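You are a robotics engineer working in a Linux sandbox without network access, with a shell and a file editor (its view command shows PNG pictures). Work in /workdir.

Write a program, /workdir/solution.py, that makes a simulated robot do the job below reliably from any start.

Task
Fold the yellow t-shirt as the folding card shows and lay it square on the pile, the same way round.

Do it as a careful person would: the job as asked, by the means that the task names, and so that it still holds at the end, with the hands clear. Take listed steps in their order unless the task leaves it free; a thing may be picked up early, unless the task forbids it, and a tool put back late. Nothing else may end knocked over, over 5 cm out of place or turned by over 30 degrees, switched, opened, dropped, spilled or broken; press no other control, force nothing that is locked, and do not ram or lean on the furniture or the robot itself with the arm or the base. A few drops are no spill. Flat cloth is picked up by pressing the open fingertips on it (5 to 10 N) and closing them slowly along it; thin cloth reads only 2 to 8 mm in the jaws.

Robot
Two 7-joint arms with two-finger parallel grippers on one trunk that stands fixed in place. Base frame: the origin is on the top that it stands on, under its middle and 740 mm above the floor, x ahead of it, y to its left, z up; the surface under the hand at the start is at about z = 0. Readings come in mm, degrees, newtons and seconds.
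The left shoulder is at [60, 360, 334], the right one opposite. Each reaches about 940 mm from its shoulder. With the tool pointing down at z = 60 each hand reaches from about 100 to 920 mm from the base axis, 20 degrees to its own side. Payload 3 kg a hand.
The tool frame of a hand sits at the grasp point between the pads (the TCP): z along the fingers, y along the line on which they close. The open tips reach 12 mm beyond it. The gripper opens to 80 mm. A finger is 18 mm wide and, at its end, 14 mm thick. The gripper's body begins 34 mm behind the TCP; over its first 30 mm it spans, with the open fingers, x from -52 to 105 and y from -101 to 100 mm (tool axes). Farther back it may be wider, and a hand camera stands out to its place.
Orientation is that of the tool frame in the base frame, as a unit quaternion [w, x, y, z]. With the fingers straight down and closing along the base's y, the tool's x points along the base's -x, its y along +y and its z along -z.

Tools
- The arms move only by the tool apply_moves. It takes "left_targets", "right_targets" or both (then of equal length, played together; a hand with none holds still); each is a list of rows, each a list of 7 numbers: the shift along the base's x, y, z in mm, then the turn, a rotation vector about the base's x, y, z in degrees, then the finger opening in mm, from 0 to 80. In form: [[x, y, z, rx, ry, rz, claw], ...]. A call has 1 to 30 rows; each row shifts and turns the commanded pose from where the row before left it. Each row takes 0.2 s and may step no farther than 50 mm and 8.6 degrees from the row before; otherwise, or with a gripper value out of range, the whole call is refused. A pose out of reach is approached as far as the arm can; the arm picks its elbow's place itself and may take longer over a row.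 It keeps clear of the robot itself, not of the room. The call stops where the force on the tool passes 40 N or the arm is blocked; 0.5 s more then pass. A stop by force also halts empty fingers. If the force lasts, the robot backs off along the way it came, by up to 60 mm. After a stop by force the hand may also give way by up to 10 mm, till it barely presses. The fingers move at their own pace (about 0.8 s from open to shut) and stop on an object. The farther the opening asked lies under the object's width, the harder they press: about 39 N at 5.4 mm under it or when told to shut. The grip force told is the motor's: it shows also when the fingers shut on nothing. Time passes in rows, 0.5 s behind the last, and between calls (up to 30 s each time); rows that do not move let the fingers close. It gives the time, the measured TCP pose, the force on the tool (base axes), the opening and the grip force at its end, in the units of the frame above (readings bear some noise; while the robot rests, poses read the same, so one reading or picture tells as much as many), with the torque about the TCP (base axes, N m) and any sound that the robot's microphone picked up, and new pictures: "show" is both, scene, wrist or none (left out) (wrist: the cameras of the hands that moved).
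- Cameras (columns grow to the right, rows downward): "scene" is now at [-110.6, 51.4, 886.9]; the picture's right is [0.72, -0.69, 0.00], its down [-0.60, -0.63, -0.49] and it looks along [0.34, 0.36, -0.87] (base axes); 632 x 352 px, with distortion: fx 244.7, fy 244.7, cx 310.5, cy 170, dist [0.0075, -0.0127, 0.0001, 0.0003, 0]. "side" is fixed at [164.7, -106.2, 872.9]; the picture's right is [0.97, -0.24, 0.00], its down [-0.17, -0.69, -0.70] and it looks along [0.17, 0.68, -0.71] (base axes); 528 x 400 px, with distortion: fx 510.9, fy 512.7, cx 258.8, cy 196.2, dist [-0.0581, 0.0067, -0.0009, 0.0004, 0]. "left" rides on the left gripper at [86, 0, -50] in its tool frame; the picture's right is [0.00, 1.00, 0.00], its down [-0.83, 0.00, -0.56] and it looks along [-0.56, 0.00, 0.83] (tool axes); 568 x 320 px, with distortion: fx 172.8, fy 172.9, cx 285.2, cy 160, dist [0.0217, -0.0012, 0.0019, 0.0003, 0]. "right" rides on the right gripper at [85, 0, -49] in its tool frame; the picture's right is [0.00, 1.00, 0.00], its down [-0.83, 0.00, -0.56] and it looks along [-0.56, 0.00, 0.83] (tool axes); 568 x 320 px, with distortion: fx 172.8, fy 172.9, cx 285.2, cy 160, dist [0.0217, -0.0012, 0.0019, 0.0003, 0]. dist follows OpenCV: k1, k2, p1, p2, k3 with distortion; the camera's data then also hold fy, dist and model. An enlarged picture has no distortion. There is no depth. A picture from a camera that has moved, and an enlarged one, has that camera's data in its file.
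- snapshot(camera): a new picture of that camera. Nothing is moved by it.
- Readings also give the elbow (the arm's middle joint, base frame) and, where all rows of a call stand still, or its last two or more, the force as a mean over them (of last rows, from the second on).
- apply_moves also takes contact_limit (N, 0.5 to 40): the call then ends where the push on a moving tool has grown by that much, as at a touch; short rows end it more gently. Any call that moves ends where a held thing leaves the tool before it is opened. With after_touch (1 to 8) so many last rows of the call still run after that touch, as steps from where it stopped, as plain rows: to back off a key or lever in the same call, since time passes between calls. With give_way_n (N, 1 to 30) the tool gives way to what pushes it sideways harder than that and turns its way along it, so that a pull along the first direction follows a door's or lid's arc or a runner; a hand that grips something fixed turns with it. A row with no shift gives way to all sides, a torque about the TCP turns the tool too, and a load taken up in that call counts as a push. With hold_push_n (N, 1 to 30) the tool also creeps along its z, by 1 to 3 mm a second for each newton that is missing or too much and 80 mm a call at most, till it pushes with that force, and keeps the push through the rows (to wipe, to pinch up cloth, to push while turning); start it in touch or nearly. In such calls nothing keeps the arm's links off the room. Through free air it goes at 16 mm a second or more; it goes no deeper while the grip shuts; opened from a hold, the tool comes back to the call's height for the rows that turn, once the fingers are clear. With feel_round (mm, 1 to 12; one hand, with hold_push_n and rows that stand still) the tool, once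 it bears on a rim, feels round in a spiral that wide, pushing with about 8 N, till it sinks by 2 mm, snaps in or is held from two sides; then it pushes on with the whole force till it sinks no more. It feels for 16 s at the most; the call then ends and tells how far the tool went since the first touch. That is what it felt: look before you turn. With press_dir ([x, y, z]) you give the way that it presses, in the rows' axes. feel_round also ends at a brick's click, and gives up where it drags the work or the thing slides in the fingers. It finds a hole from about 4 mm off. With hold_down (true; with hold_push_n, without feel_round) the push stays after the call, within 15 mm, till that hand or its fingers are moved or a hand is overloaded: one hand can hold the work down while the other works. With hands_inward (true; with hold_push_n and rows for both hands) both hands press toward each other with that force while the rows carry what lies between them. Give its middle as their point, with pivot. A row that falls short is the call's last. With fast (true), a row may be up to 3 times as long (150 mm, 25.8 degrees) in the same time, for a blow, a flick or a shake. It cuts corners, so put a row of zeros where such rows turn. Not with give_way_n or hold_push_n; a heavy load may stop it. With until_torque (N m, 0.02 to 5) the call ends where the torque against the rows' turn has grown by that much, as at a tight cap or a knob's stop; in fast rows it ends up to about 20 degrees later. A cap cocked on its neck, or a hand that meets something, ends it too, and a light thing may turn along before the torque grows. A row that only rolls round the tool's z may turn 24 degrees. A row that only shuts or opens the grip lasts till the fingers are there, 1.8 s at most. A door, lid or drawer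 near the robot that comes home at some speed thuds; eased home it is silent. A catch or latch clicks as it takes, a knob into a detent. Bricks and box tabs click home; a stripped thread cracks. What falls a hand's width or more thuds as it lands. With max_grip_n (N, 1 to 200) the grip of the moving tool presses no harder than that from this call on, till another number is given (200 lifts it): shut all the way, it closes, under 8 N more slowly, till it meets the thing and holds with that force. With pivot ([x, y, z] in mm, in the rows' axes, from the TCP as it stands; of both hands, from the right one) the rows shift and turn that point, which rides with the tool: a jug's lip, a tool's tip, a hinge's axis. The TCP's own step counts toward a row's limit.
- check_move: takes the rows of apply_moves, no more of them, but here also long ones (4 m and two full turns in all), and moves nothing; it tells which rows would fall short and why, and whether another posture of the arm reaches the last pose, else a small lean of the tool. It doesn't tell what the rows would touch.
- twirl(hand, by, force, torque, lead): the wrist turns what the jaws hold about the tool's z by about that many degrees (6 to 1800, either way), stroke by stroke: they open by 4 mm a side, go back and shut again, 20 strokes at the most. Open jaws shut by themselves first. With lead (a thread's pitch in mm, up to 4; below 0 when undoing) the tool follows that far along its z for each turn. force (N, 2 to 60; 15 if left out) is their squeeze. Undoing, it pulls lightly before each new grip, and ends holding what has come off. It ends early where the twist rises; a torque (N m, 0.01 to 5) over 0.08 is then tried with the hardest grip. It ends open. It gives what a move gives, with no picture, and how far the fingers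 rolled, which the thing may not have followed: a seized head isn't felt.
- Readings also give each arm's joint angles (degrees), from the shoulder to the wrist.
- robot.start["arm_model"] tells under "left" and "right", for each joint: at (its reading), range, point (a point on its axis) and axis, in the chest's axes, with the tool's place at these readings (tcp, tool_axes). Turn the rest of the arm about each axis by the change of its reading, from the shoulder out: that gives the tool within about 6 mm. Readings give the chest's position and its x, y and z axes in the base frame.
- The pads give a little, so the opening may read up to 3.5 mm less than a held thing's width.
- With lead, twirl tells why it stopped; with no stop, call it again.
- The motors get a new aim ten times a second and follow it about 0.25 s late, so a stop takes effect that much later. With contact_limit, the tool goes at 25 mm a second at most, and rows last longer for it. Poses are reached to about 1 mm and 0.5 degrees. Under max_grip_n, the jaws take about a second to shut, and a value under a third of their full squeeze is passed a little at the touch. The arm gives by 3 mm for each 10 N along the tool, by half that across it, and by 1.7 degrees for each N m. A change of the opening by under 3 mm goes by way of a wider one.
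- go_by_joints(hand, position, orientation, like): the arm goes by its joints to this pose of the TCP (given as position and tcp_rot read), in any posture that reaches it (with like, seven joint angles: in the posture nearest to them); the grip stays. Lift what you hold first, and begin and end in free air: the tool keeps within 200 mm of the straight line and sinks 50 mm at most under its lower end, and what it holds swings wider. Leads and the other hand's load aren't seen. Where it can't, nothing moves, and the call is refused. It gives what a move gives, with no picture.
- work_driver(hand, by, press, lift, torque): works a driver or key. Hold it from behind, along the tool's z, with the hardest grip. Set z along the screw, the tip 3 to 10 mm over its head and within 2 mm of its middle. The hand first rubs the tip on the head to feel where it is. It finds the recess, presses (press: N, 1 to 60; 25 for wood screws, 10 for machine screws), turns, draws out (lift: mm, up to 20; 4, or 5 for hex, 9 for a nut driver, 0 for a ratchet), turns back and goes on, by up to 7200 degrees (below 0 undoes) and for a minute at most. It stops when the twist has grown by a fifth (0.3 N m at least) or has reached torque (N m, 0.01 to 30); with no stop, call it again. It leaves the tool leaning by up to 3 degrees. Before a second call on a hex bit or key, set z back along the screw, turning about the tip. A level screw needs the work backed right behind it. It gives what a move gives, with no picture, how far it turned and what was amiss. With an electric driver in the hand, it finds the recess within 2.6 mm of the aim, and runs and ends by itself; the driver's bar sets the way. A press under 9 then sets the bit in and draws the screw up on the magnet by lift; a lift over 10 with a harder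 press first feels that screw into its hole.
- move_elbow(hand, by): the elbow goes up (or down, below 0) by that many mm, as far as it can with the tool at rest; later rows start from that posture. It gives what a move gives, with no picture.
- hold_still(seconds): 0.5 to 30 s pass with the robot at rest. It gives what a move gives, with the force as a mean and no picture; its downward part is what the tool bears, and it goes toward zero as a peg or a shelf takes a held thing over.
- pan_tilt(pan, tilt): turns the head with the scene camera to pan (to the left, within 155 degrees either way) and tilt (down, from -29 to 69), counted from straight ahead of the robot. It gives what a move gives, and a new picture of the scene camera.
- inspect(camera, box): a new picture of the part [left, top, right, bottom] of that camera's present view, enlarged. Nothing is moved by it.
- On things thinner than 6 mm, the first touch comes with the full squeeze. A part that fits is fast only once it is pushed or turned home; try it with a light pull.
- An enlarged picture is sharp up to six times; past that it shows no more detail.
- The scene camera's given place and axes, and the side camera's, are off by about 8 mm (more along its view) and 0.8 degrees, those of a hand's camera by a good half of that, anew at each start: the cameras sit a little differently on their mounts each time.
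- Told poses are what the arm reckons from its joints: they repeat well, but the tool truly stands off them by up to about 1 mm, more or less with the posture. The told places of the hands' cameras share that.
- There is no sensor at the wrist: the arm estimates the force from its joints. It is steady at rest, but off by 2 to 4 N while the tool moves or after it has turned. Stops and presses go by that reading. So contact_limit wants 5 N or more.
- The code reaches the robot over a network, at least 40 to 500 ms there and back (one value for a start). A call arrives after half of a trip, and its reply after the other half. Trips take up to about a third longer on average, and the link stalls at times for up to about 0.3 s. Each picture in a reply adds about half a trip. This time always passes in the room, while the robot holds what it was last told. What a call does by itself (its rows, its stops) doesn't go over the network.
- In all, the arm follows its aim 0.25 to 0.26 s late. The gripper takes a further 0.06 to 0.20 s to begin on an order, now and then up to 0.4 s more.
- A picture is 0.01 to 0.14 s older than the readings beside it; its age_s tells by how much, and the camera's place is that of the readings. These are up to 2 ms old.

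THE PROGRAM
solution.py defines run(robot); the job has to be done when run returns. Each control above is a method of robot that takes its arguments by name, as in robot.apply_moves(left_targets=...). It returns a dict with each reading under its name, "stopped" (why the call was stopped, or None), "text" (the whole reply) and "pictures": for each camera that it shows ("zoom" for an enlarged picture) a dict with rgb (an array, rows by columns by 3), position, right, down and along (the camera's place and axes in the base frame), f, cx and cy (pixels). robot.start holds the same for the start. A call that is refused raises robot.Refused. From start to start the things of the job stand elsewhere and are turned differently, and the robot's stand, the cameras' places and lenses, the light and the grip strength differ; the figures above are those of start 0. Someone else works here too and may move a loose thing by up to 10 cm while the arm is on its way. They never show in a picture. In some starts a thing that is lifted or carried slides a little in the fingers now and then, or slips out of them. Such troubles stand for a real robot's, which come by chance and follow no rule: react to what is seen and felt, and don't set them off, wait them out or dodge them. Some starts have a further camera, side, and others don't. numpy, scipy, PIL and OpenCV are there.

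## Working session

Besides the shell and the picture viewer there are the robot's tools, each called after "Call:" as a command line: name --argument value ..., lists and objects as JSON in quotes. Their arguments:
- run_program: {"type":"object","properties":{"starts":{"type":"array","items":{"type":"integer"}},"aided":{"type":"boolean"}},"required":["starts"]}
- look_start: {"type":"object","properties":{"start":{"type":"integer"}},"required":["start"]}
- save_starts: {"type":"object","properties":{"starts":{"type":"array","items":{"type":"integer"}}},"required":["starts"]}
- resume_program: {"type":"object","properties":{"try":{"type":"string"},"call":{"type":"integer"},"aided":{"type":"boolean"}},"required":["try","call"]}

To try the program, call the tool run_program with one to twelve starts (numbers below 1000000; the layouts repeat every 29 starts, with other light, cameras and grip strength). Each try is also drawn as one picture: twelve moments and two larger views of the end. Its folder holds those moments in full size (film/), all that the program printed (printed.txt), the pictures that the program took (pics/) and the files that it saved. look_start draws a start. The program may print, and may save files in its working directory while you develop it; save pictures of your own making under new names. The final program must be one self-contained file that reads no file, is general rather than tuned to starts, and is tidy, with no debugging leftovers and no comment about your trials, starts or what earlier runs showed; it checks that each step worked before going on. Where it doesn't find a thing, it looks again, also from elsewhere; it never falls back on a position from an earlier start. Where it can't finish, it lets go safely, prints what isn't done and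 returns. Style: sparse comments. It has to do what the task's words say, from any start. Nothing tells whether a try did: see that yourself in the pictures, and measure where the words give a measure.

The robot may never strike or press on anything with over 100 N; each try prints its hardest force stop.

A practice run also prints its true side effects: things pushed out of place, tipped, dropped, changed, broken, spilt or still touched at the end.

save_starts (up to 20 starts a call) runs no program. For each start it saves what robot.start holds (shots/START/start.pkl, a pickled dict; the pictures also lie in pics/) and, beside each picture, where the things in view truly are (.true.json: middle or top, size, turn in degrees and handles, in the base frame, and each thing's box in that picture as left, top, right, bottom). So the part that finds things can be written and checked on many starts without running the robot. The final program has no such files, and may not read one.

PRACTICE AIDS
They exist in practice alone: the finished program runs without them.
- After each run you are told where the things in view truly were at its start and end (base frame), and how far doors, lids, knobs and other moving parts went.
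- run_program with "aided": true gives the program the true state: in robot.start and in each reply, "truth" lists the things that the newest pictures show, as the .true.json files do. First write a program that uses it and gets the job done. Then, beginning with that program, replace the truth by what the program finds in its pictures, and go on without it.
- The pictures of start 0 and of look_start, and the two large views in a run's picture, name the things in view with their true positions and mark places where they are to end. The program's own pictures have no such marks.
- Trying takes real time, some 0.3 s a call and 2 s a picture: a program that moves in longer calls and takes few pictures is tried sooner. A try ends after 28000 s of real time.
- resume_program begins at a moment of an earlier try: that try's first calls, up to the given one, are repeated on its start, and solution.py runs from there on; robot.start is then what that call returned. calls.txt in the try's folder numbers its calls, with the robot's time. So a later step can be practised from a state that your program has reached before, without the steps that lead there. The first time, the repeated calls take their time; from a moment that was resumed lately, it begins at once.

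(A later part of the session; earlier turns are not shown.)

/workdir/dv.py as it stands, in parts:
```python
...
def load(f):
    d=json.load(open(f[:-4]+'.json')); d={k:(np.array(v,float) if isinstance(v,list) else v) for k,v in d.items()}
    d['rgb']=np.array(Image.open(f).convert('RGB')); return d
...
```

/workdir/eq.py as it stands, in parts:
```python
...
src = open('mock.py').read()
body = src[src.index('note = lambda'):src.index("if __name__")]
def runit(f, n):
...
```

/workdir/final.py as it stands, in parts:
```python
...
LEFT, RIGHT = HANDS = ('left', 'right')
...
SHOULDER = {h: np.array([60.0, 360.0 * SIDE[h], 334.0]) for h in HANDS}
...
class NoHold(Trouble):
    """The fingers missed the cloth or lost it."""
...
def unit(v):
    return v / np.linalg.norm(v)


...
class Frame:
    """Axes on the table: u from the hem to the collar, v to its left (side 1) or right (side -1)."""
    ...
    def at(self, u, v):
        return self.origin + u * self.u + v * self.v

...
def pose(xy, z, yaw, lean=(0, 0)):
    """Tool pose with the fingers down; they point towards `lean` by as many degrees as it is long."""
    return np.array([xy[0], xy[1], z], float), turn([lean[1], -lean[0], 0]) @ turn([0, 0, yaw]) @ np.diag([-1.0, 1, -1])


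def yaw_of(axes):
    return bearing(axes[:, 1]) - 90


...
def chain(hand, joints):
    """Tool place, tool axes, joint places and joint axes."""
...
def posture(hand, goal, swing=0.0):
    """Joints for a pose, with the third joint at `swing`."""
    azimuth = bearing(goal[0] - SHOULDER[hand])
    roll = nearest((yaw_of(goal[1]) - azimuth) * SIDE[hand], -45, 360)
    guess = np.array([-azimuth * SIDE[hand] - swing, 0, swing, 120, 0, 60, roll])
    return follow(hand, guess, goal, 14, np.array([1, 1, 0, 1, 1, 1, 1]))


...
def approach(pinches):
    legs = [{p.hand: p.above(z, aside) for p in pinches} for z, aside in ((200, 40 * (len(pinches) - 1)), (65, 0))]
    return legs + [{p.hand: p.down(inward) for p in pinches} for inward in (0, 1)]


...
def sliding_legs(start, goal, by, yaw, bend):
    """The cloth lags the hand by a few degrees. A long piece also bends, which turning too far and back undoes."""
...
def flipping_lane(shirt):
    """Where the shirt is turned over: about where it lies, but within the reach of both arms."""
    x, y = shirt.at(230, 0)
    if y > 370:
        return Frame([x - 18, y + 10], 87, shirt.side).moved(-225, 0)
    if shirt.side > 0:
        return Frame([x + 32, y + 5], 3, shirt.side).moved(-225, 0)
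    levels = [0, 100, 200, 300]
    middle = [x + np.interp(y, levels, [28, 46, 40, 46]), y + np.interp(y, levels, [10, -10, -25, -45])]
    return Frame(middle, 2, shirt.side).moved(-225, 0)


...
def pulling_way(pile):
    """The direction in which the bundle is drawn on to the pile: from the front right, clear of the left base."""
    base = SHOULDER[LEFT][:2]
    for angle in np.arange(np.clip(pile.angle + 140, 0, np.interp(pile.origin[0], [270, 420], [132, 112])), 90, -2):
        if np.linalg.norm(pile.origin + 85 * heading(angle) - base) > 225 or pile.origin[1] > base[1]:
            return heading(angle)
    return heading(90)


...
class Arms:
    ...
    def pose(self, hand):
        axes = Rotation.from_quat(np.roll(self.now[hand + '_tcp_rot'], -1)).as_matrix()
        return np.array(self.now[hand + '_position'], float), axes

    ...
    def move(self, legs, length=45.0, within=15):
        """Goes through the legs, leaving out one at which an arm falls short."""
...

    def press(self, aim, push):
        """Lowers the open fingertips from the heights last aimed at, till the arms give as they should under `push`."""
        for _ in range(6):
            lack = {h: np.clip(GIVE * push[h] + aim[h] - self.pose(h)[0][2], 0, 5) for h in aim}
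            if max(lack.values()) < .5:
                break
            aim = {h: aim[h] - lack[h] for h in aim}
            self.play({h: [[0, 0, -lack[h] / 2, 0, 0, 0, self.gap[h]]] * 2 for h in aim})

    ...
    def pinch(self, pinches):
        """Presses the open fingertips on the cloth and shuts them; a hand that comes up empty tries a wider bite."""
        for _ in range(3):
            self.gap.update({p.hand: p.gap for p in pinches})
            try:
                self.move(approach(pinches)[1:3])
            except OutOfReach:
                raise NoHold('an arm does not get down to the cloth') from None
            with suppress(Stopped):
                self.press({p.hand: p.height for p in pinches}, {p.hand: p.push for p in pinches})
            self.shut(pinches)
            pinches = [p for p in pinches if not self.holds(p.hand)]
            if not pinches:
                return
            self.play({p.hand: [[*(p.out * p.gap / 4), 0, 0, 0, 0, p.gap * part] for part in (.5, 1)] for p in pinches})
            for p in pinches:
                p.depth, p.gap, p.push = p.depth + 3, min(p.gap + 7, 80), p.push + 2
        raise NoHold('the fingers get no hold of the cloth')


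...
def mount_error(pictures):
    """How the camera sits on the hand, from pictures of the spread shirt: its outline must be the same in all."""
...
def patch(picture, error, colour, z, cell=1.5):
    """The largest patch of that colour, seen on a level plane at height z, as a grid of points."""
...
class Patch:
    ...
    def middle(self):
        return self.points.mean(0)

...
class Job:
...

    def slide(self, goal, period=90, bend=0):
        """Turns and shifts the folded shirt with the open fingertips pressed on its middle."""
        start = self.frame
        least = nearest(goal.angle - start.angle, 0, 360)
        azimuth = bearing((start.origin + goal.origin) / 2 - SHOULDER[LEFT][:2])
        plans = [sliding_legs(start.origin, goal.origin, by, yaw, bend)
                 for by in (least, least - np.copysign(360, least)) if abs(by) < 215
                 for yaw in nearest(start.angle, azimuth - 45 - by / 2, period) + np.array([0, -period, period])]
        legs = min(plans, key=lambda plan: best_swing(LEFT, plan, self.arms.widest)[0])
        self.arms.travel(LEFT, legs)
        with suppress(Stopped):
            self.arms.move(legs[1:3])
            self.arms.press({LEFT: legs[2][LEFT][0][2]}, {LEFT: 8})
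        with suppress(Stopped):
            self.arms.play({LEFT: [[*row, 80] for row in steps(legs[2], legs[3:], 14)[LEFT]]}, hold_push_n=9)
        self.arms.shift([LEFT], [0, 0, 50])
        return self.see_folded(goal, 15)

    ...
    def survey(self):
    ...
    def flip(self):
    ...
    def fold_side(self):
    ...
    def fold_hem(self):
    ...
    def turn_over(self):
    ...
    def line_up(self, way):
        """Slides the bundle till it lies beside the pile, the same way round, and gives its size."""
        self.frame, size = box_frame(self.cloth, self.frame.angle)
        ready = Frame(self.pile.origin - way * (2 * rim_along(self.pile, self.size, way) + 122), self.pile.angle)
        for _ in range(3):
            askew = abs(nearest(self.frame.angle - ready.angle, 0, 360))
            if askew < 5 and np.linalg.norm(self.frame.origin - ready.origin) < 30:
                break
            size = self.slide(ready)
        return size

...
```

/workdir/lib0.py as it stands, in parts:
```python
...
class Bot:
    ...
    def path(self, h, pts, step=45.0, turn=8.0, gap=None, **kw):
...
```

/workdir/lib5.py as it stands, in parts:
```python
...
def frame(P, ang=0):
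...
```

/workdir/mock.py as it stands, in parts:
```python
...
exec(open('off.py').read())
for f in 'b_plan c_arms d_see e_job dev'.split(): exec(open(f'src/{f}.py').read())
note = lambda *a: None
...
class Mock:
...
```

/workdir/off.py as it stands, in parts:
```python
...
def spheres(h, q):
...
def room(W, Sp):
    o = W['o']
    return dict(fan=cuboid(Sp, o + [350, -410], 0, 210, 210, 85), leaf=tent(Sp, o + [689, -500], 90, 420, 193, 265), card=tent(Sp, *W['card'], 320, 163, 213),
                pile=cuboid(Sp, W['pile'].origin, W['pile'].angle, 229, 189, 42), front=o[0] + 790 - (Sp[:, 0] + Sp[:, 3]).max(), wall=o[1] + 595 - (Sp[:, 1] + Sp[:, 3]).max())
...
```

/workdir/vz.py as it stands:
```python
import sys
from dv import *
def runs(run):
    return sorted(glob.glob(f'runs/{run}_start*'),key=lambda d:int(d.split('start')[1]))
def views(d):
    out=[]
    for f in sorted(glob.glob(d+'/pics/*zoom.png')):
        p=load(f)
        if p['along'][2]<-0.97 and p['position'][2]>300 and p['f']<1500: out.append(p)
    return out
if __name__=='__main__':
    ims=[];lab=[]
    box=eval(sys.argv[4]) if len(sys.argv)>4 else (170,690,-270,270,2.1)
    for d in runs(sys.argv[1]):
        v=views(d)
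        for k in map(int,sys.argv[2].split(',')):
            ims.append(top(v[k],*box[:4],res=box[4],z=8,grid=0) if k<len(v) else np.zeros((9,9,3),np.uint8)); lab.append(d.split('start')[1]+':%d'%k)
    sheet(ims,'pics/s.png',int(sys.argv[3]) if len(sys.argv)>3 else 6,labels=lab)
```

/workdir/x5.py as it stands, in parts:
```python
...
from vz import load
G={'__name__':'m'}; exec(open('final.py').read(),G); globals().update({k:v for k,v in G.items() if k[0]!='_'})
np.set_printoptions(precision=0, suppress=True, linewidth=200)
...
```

```bash
cd /workdir && cut -c1-420 runs/088_start551/log.txt | head -30
```

```text
[402. 356. 400.] [0.3, -21.9, 0.2, 128.9, 0.3, 98.0, 0.2] None []
[329. 784. 400.] [-42.6, -0.5, -7.3, 108.1, -18.9, 89.3, -47.1] None []
[337. 360. 200.] [0.8, -28.2, -0.8, 166.1, -0.5, 56.3, -90.2] None []
[337. 360.  24.] [-86.5, -43.9, 115.9, 163.9, 98.8, 39.2, -154.4] None []
[337. 359.  23.] [-86.7, -44.1, 116.2, 163.8, 99.1, 39.3, -154.6] None []
[337. 360.  22.] [-86.9, -44.2, 116.4, 163.7, 99.4, 39.3, -154.8] None []
[337. 359.  22.] [-86.9, -44.3, 116.6, 163.7, 99.6, 39.3, -154.8] None []
[493. 536.  21.] [-128.3, -62.1, 115.3, 133.5, 83.8, 53.4, 29.2] None []
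[492. 536.  69.] [-123.8, -58.4, 108.1, 136.2, 77.7, 55.7, 31.9] None []
[492. 571. 200.] [-118.2, -53.6, 87.9, 134.9, 61.4, 66.4, 35.1] None []
[538. 536. 400.] [-17.4, 6.7, 0.3, 97.7, -7.2, 99.6, -16.9] None []
[461. 603. 200.] [-26.0, -0.2, -7.3, 139.7, 11.9, 44.4, -30.4] None []
[461. 602.  22.] [-28.8, 26.1, -1.7, 137.7, 26.3, 21.2, -43.7] None []
[461. 602.  18.] [-28.9, 26.6, -1.4, 137.6, 26.6, 20.7, -43.8] None []
[461. 602.  18.] [-28.5, 26.7, -1.7, 137.7, 26.3, 20.3, -43.4] None []
[466. 575.  23.] [-26.8, 25.0, -0.2, 139.8, 27.4, 19.4, -41.5] None []
[240. 834.  72.] [-45.0, 23.1, -21.7, 135.0, 19.2, 24.7, -76.3] None []
[239. 834.  66.] [-45.5, 24.0, -21.2, 134.7, 19.8, 24.1, -76.7] None []
[236. 851.  65.] [-47.5, 25.7, -20.5, 131.6, 20.3, 25.7, -78.6] None []
[236. 851. 104.] [-45.0, 20.1, -23.9, 132.7, 15.9, 30.0, -75.4] None []
[336. 791. 200.] [-32.2, 5.3, -25.1, 134.0, 3.1, 41.2, -53.4] None []
[290. 794. 200.] [-48.2, 1.8, -13.9, 138.1, 0.6, 40.2, -141.1] None []
[290. 794. 200.] [-48.2, 1.8, -13.9, 138.1, 0.6, 40.2, -141.1] None []
[240. 833.  65.] [-55.7, 22.9, -11.9, 135.1, 11.9, 22.9, -155.7] None []
[240. 833.  64.] [-55.7, 22.9, -11.9, 135.2, 11.8, 22.7, -155.7] None []
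[290. 794. 199.] [-47.9, 1.9, -14.1, 138.2, 0.5, 39.8, -140.5] None []
[330. 784. 400.] [-40.1, -0.5, -9.8, 108.1, -19.0, 89.3, -46.7] None []
```

```bash
cd /workdir && cat > x6.py <<'EOF'
import sys, glob, numpy as np
from vz import load
G={'__name__':'m'}; exec(open('final.py').read(),G); globals().update({k:v for k,v in G.items() if k[0]!='_'})
np.set_printoptions(precision=0, suppress=True, linewidth=200)
for r in (260,277,295,310,325,340): print(r, posture(LEFT,pose([60+r,360],22,0)), posture(LEFT,pose([60+r,360],70,0))[3].round())
for d in '081_start522 081_start529 087_start558 087_start551 087_start552 087_start560 086_start543 086_start540'.split():
    fs=sorted(glob.glob(f'runs/{d}/pics/*zoom.png')); P=[load(f) for f in fs]; e=mount_error(P[:3]); out=[]
    for p in P[6:-1]:
        c=patch(p,e,yellow,18)
        if c.area>25e3: out.append(f'{c.middle} r{np.linalg.norm(c.middle-[60,360]):.0f}')
    print(d,*out)
EOF
python x6.py; python - <<'EOF'
import glob
for d in '087_start546 087_start547 087_start549 087_start550 087_start554 087_start548 081_start524 087_start553'.split():
    L=[l.split() for l in open(f'/workdir/runs/{d}/calls.txt')]; t=0; s=''
    for n,T,_,k in L:
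        T=float(T); s+= {'apply_moves':f'{T-t:.1f} ','go_by_joints':'J ','inspect':f'\n   [{n}] '}.get(k,k); t=T
    print(d); print('\n'.join(s.split('\n')[4:]))
EOF
```

```text
260 [  0.  14.   0. 176.   0. -10.   0.] 180.0
277 [  0.  14.   0. 173.   0.  -7.   0.] 177.0
295 [  0.  15.   0. 171.   0.  -5.   0.] 174.0
310 [  0.  15.   0. 168.   0.  -3.   0.] 171.0
325 [  0.  16.   0. 166.   0.  -2.   0.] 169.0
340 [  0.  17.   0. 163.   0.  -0.   0.] 166.0
081_start522 [537. 377.] r477 [523. 375.] r464 [472. 358.] r412 [333. 364.] r273 [331. 364.] r271 [490. 538.] r465
081_start529 [516. 363.] r456 [512. 360.] r452 [471. 358.] r411 [343. 338.] r284 [345. 365.] r285 [468. 615.] r481
087_start558 [516. 363.] r456 [506. 372.] r446 [473. 360.] r413 [347. 340.] r288 [354. 362.] r294 [453. 577.] r449 [470. 614.] r482
087_start551 [527. 385.] r468 [513. 379.] r453 [469. 359.] r409 [341. 359.] r281
087_start552 [541. 225.] r499 [564. 227.] r522 [452. 224.] r415 [447. 220.] r411 [450. 365.] r390
087_start560 [528. 232.] r485 [567. 232.] r523 [453. 215.] r419 [448. 215.] r414 [421. 367.] r361
086_start543 [541. 228.] r499 [568. 232.] r524 [453. 231.] r414 [445. 227.] r407 [405. 236.] r366
086_start540 [488. 135.] r483 [580. 140.] r565 [470. 115.] r477 [469. 117.] r476 [483. 300.] r427
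087_start546
   [10] J 2.0 J 2.3 1.3 1.3 1.3 1.9 1.3 2.1 1.3 1.3 1.8 1.5 4.6 6.9 2.7 1.5 1.5 J 1.7 J 
   [33] J 1.9 J 2.2 1.3 1.3 2.1 4.1 1.9 1.5 2.3 J J 
   [47] J J 2.1 1.3 2.6 5.3 1.7 1.7 1.9 J 1.7 J 
   [60] J J 2.8 1.3 1.3 1.3 1.3 2.6 5.1 6.1 1.9 2.3 2.4 J 1.7 J 
   [77] J 
   [79] J 1.9 1.3 1.3 1.3 5.7 1.3 1.7 J 
   [89] J 1.9 1.2 1.3 2.3 6.9 1.1 1.9 1.3 1.7 J 1.5 2.7 2.6 2.1 J 
   [106] 
087_start547
   [10] J J 2.0 1.1 1.0 1.0 1.6 3.8 6.6 1.6 1.2 2.0 J 1.4 J 
   [26] J 1.6 J 2.0 1.0 1.8 3.8 1.8 1.3 2.0 J J 
   [39] J J 2.2 1.0 1.0 1.8 5.2 1.4 1.4 1.6 J 1.5 J 
   [53] J J 3.1 1.1 1.0 1.0 1.0 2.4 4.7 5.8 1.6 2.0 1.9 J 1.4 J 
   [70] J 
   [72] J 1.6 1.0 1.0 1.0 5.5 1.0 1.4 J 
   [82] J 1.5 1.0 1.0 1.0 2.0 6.7 0.8 1.6 1.0 1.4 J 1.4 2.5 1.8 1.6 J 
   [100] 
087_start549
   [10] J J 1.8 1.0 0.9 1.6 3.6 6.6 1.5 1.2 1.2 J 1.3 J 
   [25] J J 1.8 1.0 0.9 1.8 3.8 1.7 1.2 1.9 J J 
   [38] J 1.6 1.0 0.9 1.0 1.0 1.0 1.7 1.0 1.3 J 
   [50] J J 1.8 1.0 0.9 1.8 4.7 1.4 1.3 1.6 1.4 J 1.4 J 
   [65] J J 2.3 3.8 1.0 1.0 0.9 2.9 4.7 1.4 1.7 1.9 2.2 J 1.4 J 
   [82] J 
   [84] J 1.6 1.0 0.9 1.0 5.5 0.9 1.4 J 
   [94] J 1.6 1.0 0.9 1.0 0.9 1.6 6.2 0.7 1.6 1.0 1.3 J 1.2 2.5 2.6 1.6 J 
   [113] 
087_start550
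   [10] J J 1.8 1.0 1.0 2.1 4.4 7.3 1.6 1.2 1.2 J 1.4 J 
   [25] J J 1.8 1.0 1.0 1.8 3.8 1.6 1.2 2.0 J J 
   [38] J 1.6 1.1 1.0 1.0 1.0 1.0 3.0 1.0 1.4 J 
   [50] J J 2.0 1.0 1.0 1.8 4.4 1.5 1.3 2.4 1.6 J 1.4 J 
   [65] J J 1.8 3.4 1.6 1.0 1.1 1.0 2.2 4.9 1.2 1.6 2.1 2.1 J 1.4 J 
   [83] J 
   [85] J 1.6 1.0 1.0 1.0 1.0 6.6 1.0 1.9 J 
   [96] J 1.6 1.0 1.0 1.1 2.1 6.7 0.8 1.6 1.0 1.5 J 1.4 2.3 2.3 2.3 J 
   [114] 
087_start554
   [10] J J 2.0 1.0 1.0 0.9 1.6 4.4 6.5 2.4 1.2 1.2 J 1.3 J 
   [26] J J 1.8 1.0 1.0 2.4 3.8 1.6 1.2 2.0 J J 
   [39] J 1.6 0.9 1.0 1.0 1.0 1.0 1.8 0.9 1.4 J 
   [51] J J 1.8 1.0 1.0 1.0 1.8 4.6 1.4 1.4 1.8 J 1.4 1.4 J 
   [67] J 1.5 J 2.9 1.0 1.0 1.0 1.0 1.0 2.3 4.6 1.4 1.6 2.1 1.8 J 1.2 J 
   [86] J 
   [88] J 1.6 1.0 0.9 1.0 5.4 1.0 1.4 J 
   [98] J 1.5 1.0 1.0 1.0 1.0 1.3 5.4 0.8 1.6 1.0 1.4 J 1.2 2.6 2.7 2.2 J 
   [117] 
087_start548
   [10] J J 1.8 1.1 1.0 1.0 2.1 4.4 6.6 2.1 1.3 1.2 J 1.4 J 
   [26] J J 2.0 1.0 1.0 1.0 1.8 3.8 1.8 1.2 2.4 J J 
   [40] J 1.6 1.0 1.0 1.0 1.0 1.0 1.8 1.2 1.4 J 
   [52] J J 1.8 1.0 1.0 1.8 4.6 1.4 1.6 1.8 J 1.4 J 
   [66] J 1.7 J 2.9 1.6 1.0 1.0 1.1 2.4 4.7 1.4 1.6 2.0 1.8 J 1.4 J 
   [84] J 
   [86] J 1.8 1.0 1.0 5.4 1.0 1.4 J 
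   [95] J 1.6 1.0 1.0 2.0 5.5 0.9 1.6 1.0 1.4 J 1.3 2.8 2.7 2.2 J 
   [112] 
081_start524
   [10] J 
   [12] J 1.9 J 2.3 1.1 1.1 1.9 3.7 6.8 1.7 1.4 1.3 J 1.5 J 
   [28] J 1.7 J 2.1 1.1 1.2 2.4 3.9 1.8 1.3 2.2 J J 
   [42] J J 2.1 1.1 1.2 1.9 4.9 6.0 1.5 1.9 J 1.5 J 
   [56] J J 2.9 1.1 1.2 1.1 1.2 2.5 4.9 5.9 2.3 2.6 J 1.6 J 
   [72] J 
   [74] J 1.7 1.1 1.2 1.1 5.6 1.1 2.3 J 
   [84] J 1.7 1.2 1.1 1.2 1.5 6.7 0.9 1.8 1.1 2.3 J 1.5 2.5 3.2 1.8 J 
   [102] 
087_start553
   [10] J 1.7 J 2.1 1.1 1.2 1.1 2.2 4.5 6.7 2.3 1.3 1.4 J 1.5 J 
   [27] J 2.6 J 2.7 1.1 1.9 3.9 1.8 1.3 2.3 J J 
   [40] J J 1.9 1.1 1.2 1.9 4.9 1.6 1.5 1.8 J 1.3 J 
   [54] J J 2.3 1.2 1.0 1.2 1.1 2.4 4.9 1.5 1.7 2.2 2.6 J 1.5 J 
   [71] J 
   [73] J 1.7 1.2 1.1 1.1 5.5 1.1 1.7 J 
   [83] J 1.7 1.2 1.1 2.1 6.5 0.9 1.7 1.1 1.6 J 1.3 3.5 2.7 1.9 J 
   [100] 
```

```bash
cd /workdir && python - <<'EOF'
s=open('mock.py').read()
s=s.replace("for f in 'b_plan c_arms d_see e_job dev'.split(): exec(open(f'src/{f}.py').read())","exec(open('final.py').read())")
open('mock2.py','w').write(s)
EOF
(python mock2.py 27 28 6 & python mock2.py 0 7 1; wait); python - <<'EOF'
from PIL import Image
import glob
fs=sorted(glob.glob('/workdir/runs/087_start549/film/*.png'))
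ims=[Image.open(fs[i]) for i in (2,3,4,7,8,9)]
W=450; ims=[i.resize((W,int(W*i.size[1]/i.size[0]))) for i in ims]; H=ims[0].size[1]
s=Image.new('RGB',(3*W,2*H))
for k,i in enumerate(ims): s.paste(i,((k%3)*W,(k//3)*H))
s.save('/workdir/pics/s.png')
EOF
```

```text
0 [  0. 450.] a 132 back 100 {'turnr': 11, 'stackl': 9} side rjointJ=-9 rjoint=-9 | hem rleaf=11 lreach=-8 | turn arms=13 rfan=5
7 [-50. 450.] a 132 back 100 {'turnr': 11, 'stackl': 9} flip rfan=11 | side rjointJ=-36 rleaf=8 rjoint=-36 | hemS clothfront=2 | hem arms=-7 rleaf=4 | turn rfan=5 rleaf=8
1 [  0. 300.] a 106 back 70 {'stackl': 9} flip arms=8 | side lleaf=0 rfan=2 | turn rleaf=11
27 [  0. 200.] a 137 back 0 {'stackl': 9} flip rfan=13 | side lleaf=-10 rfan=2 | hem arms=9 lfront=2 rleaf=5 rfront=2 | turn lfrontJ=11 rleaf=-3 lfront=11
28 [  0. 200.] a 140 back 0 {'stackl': 9} flip rpole=14 | side lleaf=6 | hem arms=9 lfront=-1 rleaf=6 rfront=-1 | turn lfrontJ=9 rleaf=-2 lfront=9
6 [  0. 200.] a 130 back 0 {'stackl': 9} flip rpole=14 | side lleaf=6 | hem arms=9 lfront=-1 rleaf=6 rfront=-1 | turn lfrontJ=9 rleaf=-2 lfront=9
```

```bash
cd /workdir && cat > x7.py <<'EOF'
import sys
src=open('mock2.py').read(); exec(src[:src.index("if __name__")])
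chk=Mock.check
def check(s,hands,kind):
    chk(s,hands,kind)
    for h in hands:
        Sp=spheres(h,s.q[h]); d=[room(s.W,Sp[i:i+1])['leaf'] for i in range(len(Sp))]; i=int(np.argmin(d))
        if d[i]<3: print(s.stage,kind,h,'sphere',i,Sp[i],round(d[i]),'tcp',chain(h,s.q[h])[0],'yaw',round(yaw_of(chain(h,s.q[h])[1])))
Mock.check=check
r = Mock(int(sys.argv[1])); j = Dry(r); j.survey(); j.flip(); j.fold_side(); j.fold_hem(); j.turn_over()
EOF
python x7.py 27 | uniq | head -40; python - <<'EOF'
import sys,glob,numpy as np
sys.path.insert(0,'/workdir')
import os; os.chdir('/workdir')
from PIL import Image
fs=sorted(glob.glob('runs/087_start549/pics/*zoom.png'))
ims=[Image.open(fs[i]) for i in (4,5,7,8)]
s=Image.new('RGB',(2*568,2*320))
for k,i in enumerate(ims): s.paste(i,((k%2)*568,(k//2)*320))
s.save('pics/s.png')
EOF
```

```text
side  left sphere 13 [ 599. -134.  101.   30.] -1 tcp [597. -59.  41.] yaw 1
side  left sphere 13 [ 599. -134.   76.   30.] -10 tcp [597. -59.  16.] yaw 1
side  left sphere 13 [ 599. -132.   76.   30.] -10 tcp [597. -57.  16.] yaw 1
side  left sphere 13 [ 599. -132.   84.   30.] -7 tcp [597. -57.  24.] yaw 1
side  left sphere 13 [ 598. -111.   92.   30.] -4 tcp [597. -37.  30.] yaw 1
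side  left sphere 13 [598. -90. 101.  30.] -1 tcp [597. -18.  37.] yaw 1
turn  right sphere 18 [669. -74. 262.  27.] -3 tcp [664.   4. 200.] yaw 90
turn  right sphere 18 [669. -64. 228.  27.] 0 tcp [664.  14. 166.] yaw 90
```

View /workdir/pics/s.png

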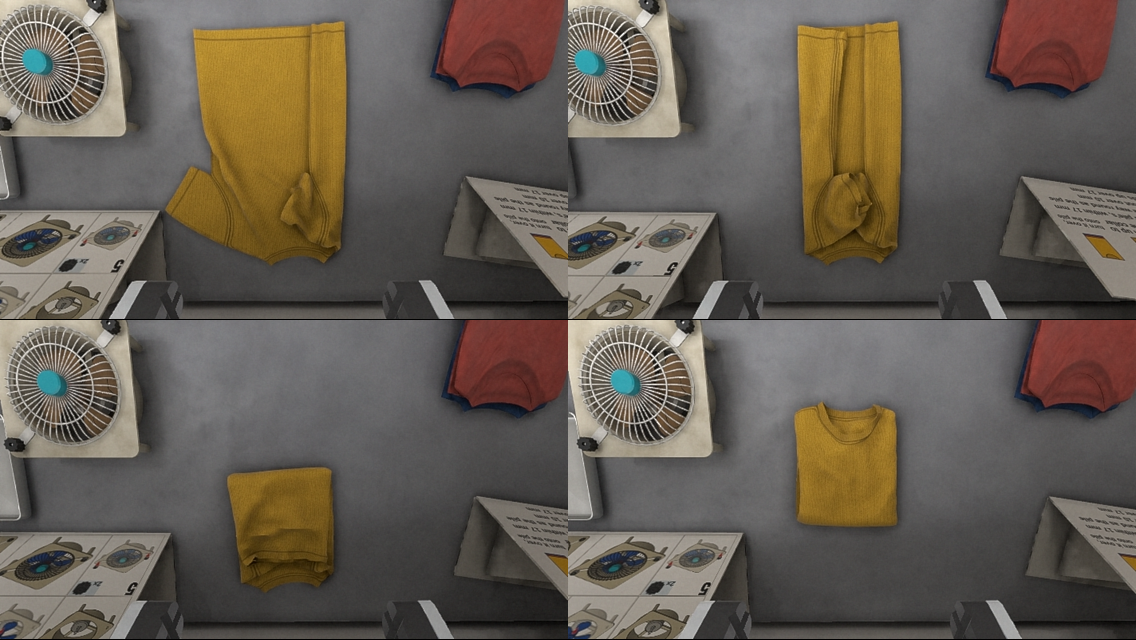

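```bash
cd /workdir && python - <<'EOF'
s=open('final.py').read()
def rep(a,b):
    global s
    assert s.count(a)==1,(a,s.count(a)); s=s.replace(a,b)
rep("    x, y = shirt.at(230, 0)\n","    x, y = np.minimum(shirt.at(230, 0), [437, np.inf])\n")
rep('''            try:
                self.move(approach(pinches)[1:3])
            except OutOfReach:
                raise NoHold('an arm does not get down to the cloth') from None
''','''            self.descend(approach(pinches)[1:3])
''')
rep('''    def press(self, aim, push):''','''    def descend(self, legs):
        try:
            self.move(legs)
        except OutOfReach:
            raise NoHold('an arm does not get down to the cloth') from None

    def press(self, aim, push):''')
rep('''    def slide(self, goal, period=90, bend=0):
        """Turns and shifts the folded shirt with the open fingertips pressed on its middle."""''',
'''    def slide(self, goal, period=90, bend=0, off=(0, 0)):
        """Turns and shifts the folded shirt with the open fingertips pressed on its middle, or `off` that."""''')
rep("sliding_legs(start.origin, goal.origin, by, yaw, bend)","sliding_legs(start.origin + off, goal.origin + off, by, yaw, bend)")
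rep('''            self.arms.move(legs[1:3])
            self.arms.press(''','''            self.arms.descend(legs[1:3])
            self.arms.press(''')
rep('''        ready = Frame(self.pile.origin - way''','''        base = SHOULDER[LEFT][:2]
        if np.linalg.norm(self.frame.origin - base) < 325:
            out = unit(self.frame.origin - base)
            size = self.slide(Frame(base + 385 * out, self.frame.angle), period=180, off=62 * out)
        ready = Frame(self.pile.origin - way''')
rep('''        """Slides the bundle till it lies beside the pile, the same way round, and gives its size."""''',
'''        """Slides the bundle clear of the left base and beside the pile, the same way round, and gives its size."""''')
open('final.py','w').write(s)
EOF
awk 'length>120' final.py
cat > spy.py <<'EOF'


import traceback as _tb
_heed = Arms.heed
def _loud(self, r):
    chain_ = '>'.join(f.name for f in _tb.extract_stack()[:-1] if f.filename.endswith('solution.py') and f.name not in ('run', 'attempt'))
    short = [l[:200] for l in r['text'].split('\n') if 'short by' in l]
    swing = max(abs(r[h + '_joint angles'][2]) for h in HANDS)
    if r['stopped'] or short or swing > 95:
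        with open('log.txt', 'a') as f:
            print(r['clock'], chain_, r['stopped'], short, *[f"| {np.round(r[h + '_position'])} F{np.round(r[h + '_contact_force'])} j3={r[h + '_joint angles'][2]:.0f}" for h in HANDS], file=f)
    _heed(self, r)
Arms.heed = _loud
EOF
cat final.py spy.py > solution.py; python -m py_compile solution.py; (python mock2.py 27 6 & python mock2.py 0 7; wait)
```

```text
0 [  0. 450.] a 132 back 100 {'turnr': 11, 'stackl': 9} side rjointJ=-9 rjoint=-9 | hem rleaf=11 lreach=-8 | turn arms=13 rfan=5
7 [-50. 450.] a 132 back 100 {'turnr': 11, 'stackl': 9} flip rfan=11 | side rjointJ=-36 rleaf=8 rjoint=-36 | hemS clothfront=2 | hem arms=-7 rleaf=4 | turn rfan=5 rleaf=8
27 [  0. 200.] a 137 back 0 {'stackl': 9} flip rfan=13 | side lleaf=3 rfan=2 | hem arms=9 lfront=2 rleaf=5 rfront=2 | turn lfrontJ=11 rleaf=-3 lfront=11
6 [  0. 200.] a 130 back 0 {'stackl': 9} flip rpole=14 | side lleaf=6 | hem arms=9 lfront=-1 rleaf=6 rfront=-1 | turn lfrontJ=9 rleaf=-2 lfront=9
```

Call:
run_program --starts '[580,609,638,587,616,578,607,575,579,583]'

```text
start 580: the program ran to its end; ended at 272 s after 136 calls; force stops 0; side effects: none; picture: runs/089_start580/film.png
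truly, at the start (base frame, mm): yellow t-shirt middle [436.0, 451.0, 2.0], its own corners (two of the hem, then the upper outer ends) [[193.0, 600.0, 2.0], [217.0, 268.0, 2.0], [568.0, 207.0, 3.0], [533.0, 710.0, 3.0]], the middle of its top edge [638.0, 465.0, 2.0], 100% lying open; leaflet middle [689.0, -50.0, 133.0], turned -90.0 degrees; black thumb nut middle [436.0, -46.0, 70.0], turned -90.0 degrees; small wire guard middle [350.0, 40.0, 77.0], turned -90.0 degrees; spinner nut middle [350.0, 40.0, 61.0], turned -90.0 degrees; cracked propeller middle [350.0, 40.0, 40.0], turned -70.0 degrees; exhaust fan middle [350.0, 40.0, 37.0], turned -90.0 degrees; black thumb nut middle [264.0, 126.0, 70.0], turned -90.0 degrees; scrap tray middle [472.0, -200.0, 13.0], turned -90.0 degrees; folded red t-shirt middle [275.0, 783.0, 31.0], turned -83.0 degrees; folded blue t-shirt middle [287.0, 792.0, 10.0], turned -85.0 degrees
truly, at the end (base frame, mm): yellow t-shirt middle [261.0, 783.0, 52.0], its own corners (two of the hem, then the upper outer ends) [[352.0, 831.0, 51.0], [369.0, 772.0, 49.0], [289.0, 785.0, 61.0], [300.0, 752.0, 50.0]], the middle of its top edge [360.0, 801.0, 49.0], 27% lying open; folded red t-shirt middle [275.0, 783.0, 31.0], turned -83.0 degrees; red cross screwdriver middle [200.0, -586.0, 72.0], turned -90.0 degrees; folded blue t-shirt middle [287.0, 792.0, 10.0], turned -85.0 degrees; worm shaft middle [390.0, -640.0, 19.0], turned -90.0 degrees; shaft rest middle [390.0, -640.0, 11.0], turned -90.0 degrees

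start 609: the program ran to its end; ended at 315 s after 134 calls; force stops 0; side effects: none; picture: runs/089_start609/film.png
truly, at the start (base frame, mm): yellow t-shirt middle [436.0, 451.0, 2.0], its own corners (two of the hem, then the upper outer ends) [[193.0, 600.0, 2.0], [217.0, 268.0, 2.0], [568.0, 207.0, 3.0], [533.0, 710.0, 3.0]], the middle of its top edge [638.0, 465.0, 2.0], 100% lying open; black thumb nut middle [436.0, -46.0, 70.0], turned -90.0 degrees; leaflet middle [689.0, -50.0, 133.0], turned -90.0 degrees; small wire guard middle [350.0, 40.0, 77.0], turned -90.0 degrees; spinner nut middle [350.0, 40.0, 61.0], turned -90.0 degrees; cracked propeller middle [350.0, 40.0, 40.0], turned -70.0 degrees; exhaust fan middle [350.0, 40.0, 37.0], turned -90.0 degrees; scrap tray middle [472.0, -200.0, 13.0], turned -90.0 degrees; black thumb nut middle [264.0, 126.0, 70.0], turned -90.0 degrees; folded red t-shirt middle [275.0, 783.0, 31.0], turned -83.0 degrees; folded blue t-shirt middle [287.0, 792.0, 10.0], turned -85.0 degrees
truly, at the end (base frame, mm): yellow t-shirt middle [265.0, 788.0, 52.0], its own corners (two of the hem, then the upper outer ends) [[346.0, 833.0, 51.0], [372.0, 789.0, 50.0], [319.0, 790.0, 54.0], [281.0, 763.0, 48.0]], the middle of its top edge [363.0, 811.0, 50.0], 27% lying open; folded red t-shirt middle [275.0, 783.0, 31.0], turned -83.0 degrees; folded blue t-shirt middle [287.0, 792.0, 10.0], turned -85.0 degrees; worm shaft middle [390.0, -640.0, 19.0], turned -90.0 degrees; shaft rest middle [390.0, -640.0, 11.0], turned -90.0 degrees

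start 638: the program ran to its end; ended at 315 s after 135 calls; force stops 0; side effects: none; picture: runs/089_start638/film.png
truly, at the start (base frame, mm): yellow t-shirt middle [436.0, 450.0, 2.0], its own corners (two of the hem, then the upper outer ends) [[193.0, 600.0, 2.0], [217.0, 268.0, 2.0], [568.0, 207.0, 3.0], [533.0, 710.0, 3.0]], the middle of its top edge [639.0, 465.0, 2.0], 100% lying open; black thumb nut middle [436.0, -46.0, 70.0], turned -90.0 degrees; leaflet middle [689.0, -50.0, 133.0], turned -90.0 degrees; small wire guard middle [350.0, 40.0, 77.0], turned -90.0 degrees; spinner nut middle [350.0, 40.0, 61.0], turned -90.0 degrees; cracked propeller middle [350.0, 40.0, 40.0], turned -70.0 degrees; exhaust fan middle [350.0, 40.0, 37.0], turned -90.0 degrees; scrap tray middle [472.0, -200.0, 13.0], turned -90.0 degrees; black thumb nut middle [264.0, 126.0, 70.0], turned -90.0 degrees; folded red t-shirt middle [276.0, 782.0, 31.0], turned -83.0 degrees
truly, at the end (base frame, mm): yellow t-shirt middle [261.0, 785.0, 53.0], its own corners (two of the hem, then the upper outer ends) [[353.0, 832.0, 52.0], [365.0, 784.0, 49.0], [296.0, 796.0, 66.0], [287.0, 746.0, 50.0]], the middle of its top edge [362.0, 812.0, 49.0], 26% lying open; folded red t-shirt middle [276.0, 783.0, 31.0], turned -83.0 degrees; folded blue t-shirt middle [287.0, 792.0, 10.0], turned -85.0 degrees; worm shaft middle [390.0, -641.0, 19.0], turned -90.0 degrees; shaft rest middle [390.0, -640.0, 11.0], turned -90.0 degrees

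start 587: the program ran to its end; ended at 270 s after 115 calls; force stops 0; side effects: none; picture: runs/089_start587/film.png
truly, at the start (base frame, mm): yellow t-shirt middle [402.0, 425.0, 2.0], its own corners (two of the hem, then the upper outer ends) [[161.0, 578.0, 2.0], [181.0, 245.0, 2.0], [532.0, 180.0, 3.0], [502.0, 684.0, 3.0]], the middle of its top edge [605.0, 437.0, 2.0], 100% lying open; black thumb nut middle [386.0, -46.0, 70.0], turned -90.0 degrees; leaflet middle [639.0, -50.0, 133.0], turned -90.0 degrees; small wire guard middle [300.0, 40.0, 77.0], turned -90.0 degrees; spinner nut middle [300.0, 40.0, 61.0], turned -90.0 degrees; cracked propeller middle [300.0, 40.0, 40.0], turned -70.0 degrees; exhaust fan middle [300.0, 40.0, 37.0], turned -90.0 degrees; black thumb nut middle [214.0, 126.0, 70.0], turned -90.0 degrees; scrap tray middle [422.0, -200.0, 13.0], turned -90.0 degrees; folded red t-shirt middle [274.0, 839.0, 31.0], turned -56.0 degrees; new propeller middle [220.0, -185.0, 13.0], turned -93.0 degrees
truly, at the end (base frame, mm): yellow t-shirt middle [266.0, 835.0, 53.0], its own corners (two of the hem, then the upper outer ends) [[289.0, 931.0, 51.0], [366.0, 874.0, 49.0], [278.0, 872.0, 62.0], [295.0, 815.0, 48.0]], the middle of its top edge [349.0, 902.0, 51.0], 27% lying open; folded red t-shirt middle [274.0, 839.0, 31.0], turned -56.0 degrees; folded blue t-shirt middle [279.0, 844.0, 10.0], turned -59.0 degrees; worm shaft middle [340.0, -641.0, 19.0], turned -90.0 degrees

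start 616: the program ran to its end; ended at 336 s after 139 calls; force stops 0; side effects: none; picture: runs/089_start616/film.png
truly, at the start (base frame, mm): yellow t-shirt middle [402.0, 426.0, 2.0], its own corners (two of the hem, then the upper outer ends) [[161.0, 578.0, 2.0], [181.0, 246.0, 2.0], [532.0, 181.0, 3.0], [501.0, 684.0, 3.0]], the middle of its top edge [604.0, 438.0, 2.0], 100% lying open; leaflet middle [639.0, -50.0, 133.0], turned -90.0 degrees; black thumb nut middle [386.0, -46.0, 70.0], turned -90.0 degrees; folded red t-shirt middle [273.0, 839.0, 31.0], turned -56.0 degrees; small wire guard middle [300.0, 40.0, 77.0], turned -90.0 degrees; folded blue t-shirt middle [278.0, 844.0, 10.0], turned -59.0 degrees; scrap tray middle [422.0, -200.0, 13.0], turned -90.0 degrees; exhaust fan middle [300.0, 40.0, 37.0], turned -90.0 degrees
truly, at the end (base frame, mm): yellow t-shirt middle [263.0, 832.0, 54.0], its own corners (two of the hem, then the upper outer ends) [[319.0, 904.0, 51.0], [358.0, 859.0, 48.0], [307.0, 860.0, 67.0], [310.0, 811.0, 51.0]], the middle of its top edge [348.0, 897.0, 46.0], 27% lying open; folded red t-shirt middle [273.0, 839.0, 31.0], turned -56.0 degrees; folded blue t-shirt middle [278.0, 844.0, 10.0], turned -59.0 degrees; worm shaft middle [340.0, -640.0, 19.0], turned -90.0 degrees; shaft rest middle [340.0, -640.0, 11.0], turned -90.0 degrees

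start 578: the program ran to its end; ended at 254 s after 114 calls; force stops 0; side effects: none; picture: runs/089_start578/film.png
truly, at the start (base frame, mm): yellow t-shirt middle [452.0, 176.0, 2.0], its own corners (two of the hem, then the upper outer ends) [[210.0, 326.0, 2.0], [232.0, -6.0, 2.0], [584.0, -68.0, 3.0], [549.0, 435.0, 3.0]], the middle of its top edge [654.0, 189.0, 2.0], 100% lying open; folded red t-shirt middle [263.0, 511.0, 31.0], turned -95.0 degrees; folded blue t-shirt middle [273.0, 510.0, 10.0], turned -97.0 degrees; folding card middle [629.0, 644.0, 107.0], turned -99.0 degrees; leaflet middle [689.0, -300.0, 133.0], turned -90.0 degrees; black thumb nut middle [436.0, -296.0, 70.0], turned -90.0 degrees; small wire guard middle [350.0, -210.0, 77.0], turned -90.0 degrees
truly, at the end (base frame, mm): yellow t-shirt middle [246.0, 522.0, 54.0], its own corners (two of the hem, then the upper outer ends) [[338.0, 540.0, 59.0], [334.0, 493.0, 48.0], [286.0, 556.0, 65.0], [269.0, 485.0, 50.0]], the middle of its top edge [354.0, 520.0, 46.0], 28% lying open; black thumb nut middle [436.0, -296.0, 70.0], turned -90.0 degrees; folded red t-shirt middle [263.0, 511.0, 31.0], turned -95.0 degrees; folded blue t-shirt middle [273.0, 510.0, 10.0], turned -97.0 degrees; small wire guard middle [350.0, -210.0, 77.0], turned -90.0 degrees; scrap tray middle [472.0, -450.0, 13.0], turned -90.0 degrees; spinner nut middle [350.0, -210.0, 61.0], turned -90.0 degrees; new propeller middle [270.0, -435.0, 13.0], turned -93.0 degrees; cracked propeller middle [350.0, -210.0, 40.0], turned -70.0 degrees; exhaust fan middle [350.0, -210.0, 37.0], turned -90.0 degrees; leaflet middle [689.0, -300.0, 133.0], turned -90.0 degrees

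start 607: the program ran to its end; ended at 233 s after 111 calls; force stops 0; side effects: none; picture: runs/089_start607/film.png
truly, at the start (base frame, mm): yellow t-shirt middle [452.0, 176.0, 2.0], its own corners (two of the hem, then the upper outer ends) [[210.0, 326.0, 2.0], [232.0, -6.0, 2.0], [584.0, -68.0, 3.0], [549.0, 435.0, 3.0]], the middle of its top edge [654.0, 189.0, 2.0], 100% lying open; folded red t-shirt middle [263.0, 511.0, 31.0], turned -95.0 degrees; folded blue t-shirt middle [273.0, 510.0, 10.0], turned -97.0 degrees; folding card middle [629.0, 644.0, 107.0], turned -99.0 degrees; leaflet middle [689.0, -300.0, 133.0], turned -90.0 degrees; small wire guard middle [350.0, -210.0, 77.0], turned -90.0 degrees; black thumb nut middle [264.0, -124.0, 70.0], turned -90.0 degrees; cracked propeller middle [350.0, -210.0, 40.0], turned -70.0 degrees; exhaust fan middle [350.0, -210.0, 37.0], turned -90.0 degrees
truly, at the end (base frame, mm): yellow t-shirt middle [249.0, 516.0, 54.0], its own corners (two of the hem, then the upper outer ends) [[334.0, 554.0, 53.0], [317.0, 497.0, 47.0], [261.0, 558.0, 62.0], [269.0, 475.0, 50.0]], the middle of its top edge [361.0, 525.0, 43.0], 27% lying open; black thumb nut middle [436.0, -296.0, 70.0], turned -90.0 degrees; folded red t-shirt middle [263.0, 511.0, 31.0], turned -94.0 degrees; folded blue t-shirt middle [273.0, 510.0, 10.0], turned -97.0 degrees; small wire guard middle [350.0, -210.0, 77.0], turned -90.0 degrees; scrap tray middle [472.0, -450.0, 13.0], turned -90.0 degrees; spinner nut middle [350.0, -210.0, 61.0], turned -90.0 degrees; new propeller middle [270.0, -435.0, 13.0], turned -93.0 degrees; cracked propeller middle [350.0, -210.0, 40.0], turned -70.0 degrees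; exhaust fan middle [350.0, -210.0, 37.0], turned -90.0 degrees; leaflet middle [689.0, -300.0, 133.0], turned -90.0 degrees

start 575: the program ran to its end; ended at 215 s after 102 calls; force stops 0; side effects: none; picture: runs/089_start575/film.png
truly, at the start (base frame, mm): yellow t-shirt middle [436.0, 0.0, 2.0], its own corners (two of the hem, then the upper outer ends) [[193.0, 150.0, 2.0], [217.0, -182.0, 2.0], [568.0, -243.0, 3.0], [533.0, 260.0, 3.0]], the middle of its top edge [639.0, 15.0, 2.0], 100% lying open; small wire guard middle [350.0, -410.0, 77.0], turned -90.0 degrees; black thumb nut middle [436.0, -496.0, 70.0], turned -90.0 degrees; folding card middle [600.0, 441.0, 107.0], turned -87.0 degrees; leaflet middle [689.0, -500.0, 133.0], turned -90.0 degrees; cracked propeller middle [350.0, -410.0, 40.0], turned -70.0 degrees; exhaust fan middle [350.0, -410.0, 37.0], turned -90.0 degrees; black thumb nut middle [264.0, -324.0, 70.0], turned -90.0 degrees; folded red t-shirt middle [315.0, 386.0, 31.0], turned -121.0 degrees; scrap tray middle [472.0, -650.0, 13.0], turned -90.0 degrees
truly, at the end (base frame, mm): yellow t-shirt middle [297.0, 394.0, 54.0], its own corners (two of the hem, then the upper outer ends) [[393.0, 382.0, 51.0], [361.0, 316.0, 48.0], [327.0, 412.0, 55.0], [308.0, 350.0, 50.0]], the middle of its top edge [386.0, 334.0, 43.0], 28% lying open; small wire guard middle [350.0, -410.0, 77.0], turned -90.0 degrees; black thumb nut middle [436.0, -496.0, 70.0], turned -90.0 degrees; cracked propeller middle [350.0, -410.0, 40.0], turned -70.0 degrees; exhaust fan middle [350.0, -410.0, 37.0], turned -90.0 degrees; black thumb nut middle [264.0, -324.0, 70.0], turned -90.0 degrees; folded red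 t-shirt middle [315.0, 386.0, 31.0], turned -121.0 degrees; folded blue t-shirt middle [323.0, 389.0, 10.0], turned -123.0 degrees; folding card middle [600.0, 441.0, 107.0], turned -87.0 degrees; leaflet middle [689.0, -500.0, 133.0], turned -90.0 degrees

start 579: the program ran to its end; ended at 265 s after 116 calls; force stops 0; side effects: none; picture: runs/089_start579/film.png
truly, at the start (base frame, mm): yellow t-shirt middle [436.0, 200.0, 2.0], its own corners (two of the hem, then the upper outer ends) [[193.0, 350.0, 2.0], [217.0, 18.0, 2.0], [568.0, -43.0, 3.0], [533.0, 460.0, 3.0]], the middle of its top edge [639.0, 215.0, 2.0], 100% lying open; folded red t-shirt middle [263.0, 551.0, 31.0], turned -119.0 degrees; black thumb nut middle [264.0, -124.0, 70.0], turned -90.0 degrees; small wire guard middle [350.0, -210.0, 77.0], turned -90.0 degrees; folded blue t-shirt middle [272.0, 554.0, 10.0], turned -121.0 degrees; folding card middle [677.0, 598.0, 107.0], turned -85.0 degrees; spinner nut middle [350.0, -210.0, 61.0], turned -90.0 degrees; cracked propeller middle [350.0, -210.0, 40.0], turned -70.0 degrees; exhaust fan middle [350.0, -210.0, 37.0], turned -90.0 degrees; black thumb nut middle [436.0, -296.0, 70.0], turned -90.0 degrees
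truly, at the end (base frame, mm): yellow t-shirt middle [238.0, 562.0, 53.0], its own corners (two of the hem, then the upper outer ends) [[329.0, 552.0, 50.0], [309.0, 493.0, 51.0], [281.0, 547.0, 67.0], [261.0, 503.0, 50.0]], the middle of its top edge [327.0, 503.0, 43.0], 27% lying open; black thumb nut middle [436.0, -296.0, 70.0], turned -90.0 degrees; folded red t-shirt middle [263.0, 551.0, 31.0], turned -118.0 degrees; folded blue t-shirt middle [272.0, 554.0, 10.0], turned -121.0 degrees; small wire guard middle [350.0, -210.0, 77.0], turned -90.0 degrees; scrap tray middle [472.0, -450.0, 13.0], turned -90.0 degrees; spinner nut middle [350.0, -210.0, 61.0], turned -90.0 degrees; new propeller middle [270.0, -435.0, 13.0], turned -93.0 degrees; cracked propeller middle [350.0, -210.0, 40.0], turned -70.0 degrees; exhaust fan middle [350.0, -210.0, 37.0], turned -90.0 degrees; leaflet middle [689.0, -300.0, 133.0], turned -90.0 degrees

start 583: the program ran to its end; ended at 223 s after 113 calls; force stops 0; side effects: none; picture: runs/089_start583/film.png
truly, at the start (base frame, mm): yellow t-shirt middle [436.0, -99.0, 2.0], its own corners (two of the hem, then the upper outer ends) [[193.0, 50.0, 2.0], [217.0, -282.0, 2.0], [568.0, -343.0, 3.0], [533.0, 160.0, 3.0]], the middle of its top edge [639.0, -85.0, 2.0], 100% lying open; small wire guard middle [350.0, -510.0, 77.0], turned -90.0 degrees; black thumb nut middle [264.0, -424.0, 70.0], turned -90.0 degrees; cracked propeller middle [350.0, -510.0, 40.0], turned -70.0 degrees; black thumb nut middle [436.0, -596.0, 70.0], turned -90.0 degrees; exhaust fan middle [350.0, -510.0, 37.0], turned -90.0 degrees; folding card middle [657.0, 333.0, 107.0], turned -94.0 degrees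; leaflet middle [689.0, -600.0, 133.0], turned -90.0 degrees; folded red t-shirt middle [273.0, 224.0, 31.0], turned -96.0 degrees; folded blue t-shirt middle [283.0, 221.0, 10.0], turned -98.0 degrees
truly, at the end (base frame, mm): yellow t-shirt middle [274.0, 231.0, 54.0], its own corners (two of the hem, then the upper outer ends) [[368.0, 259.0, 49.0], [355.0, 201.0, 52.0], [313.0, 259.0, 46.0], [309.0, 214.0, 66.0]], the middle of its top edge [382.0, 215.0, 43.0], 28% lying open; small wire guard middle [350.0, -510.0, 77.0], turned -90.0 degrees; black thumb nut middle [264.0, -424.0, 70.0], turned -90.0 degrees; black thumb nut middle [436.0, -596.0, 70.0], turned -90.0 degrees; folded red t-shirt middle [273.0, 224.0, 31.0], turned -95.0 degrees; cracked propeller middle [350.0, -510.0, 40.0], turned -70.0 degrees; exhaust fan middle [350.0, -510.0, 37.0], turned -90.0 degrees; folded blue t-shirt middle [283.0, 221.0, 10.0], turned -98.0 degrees
```

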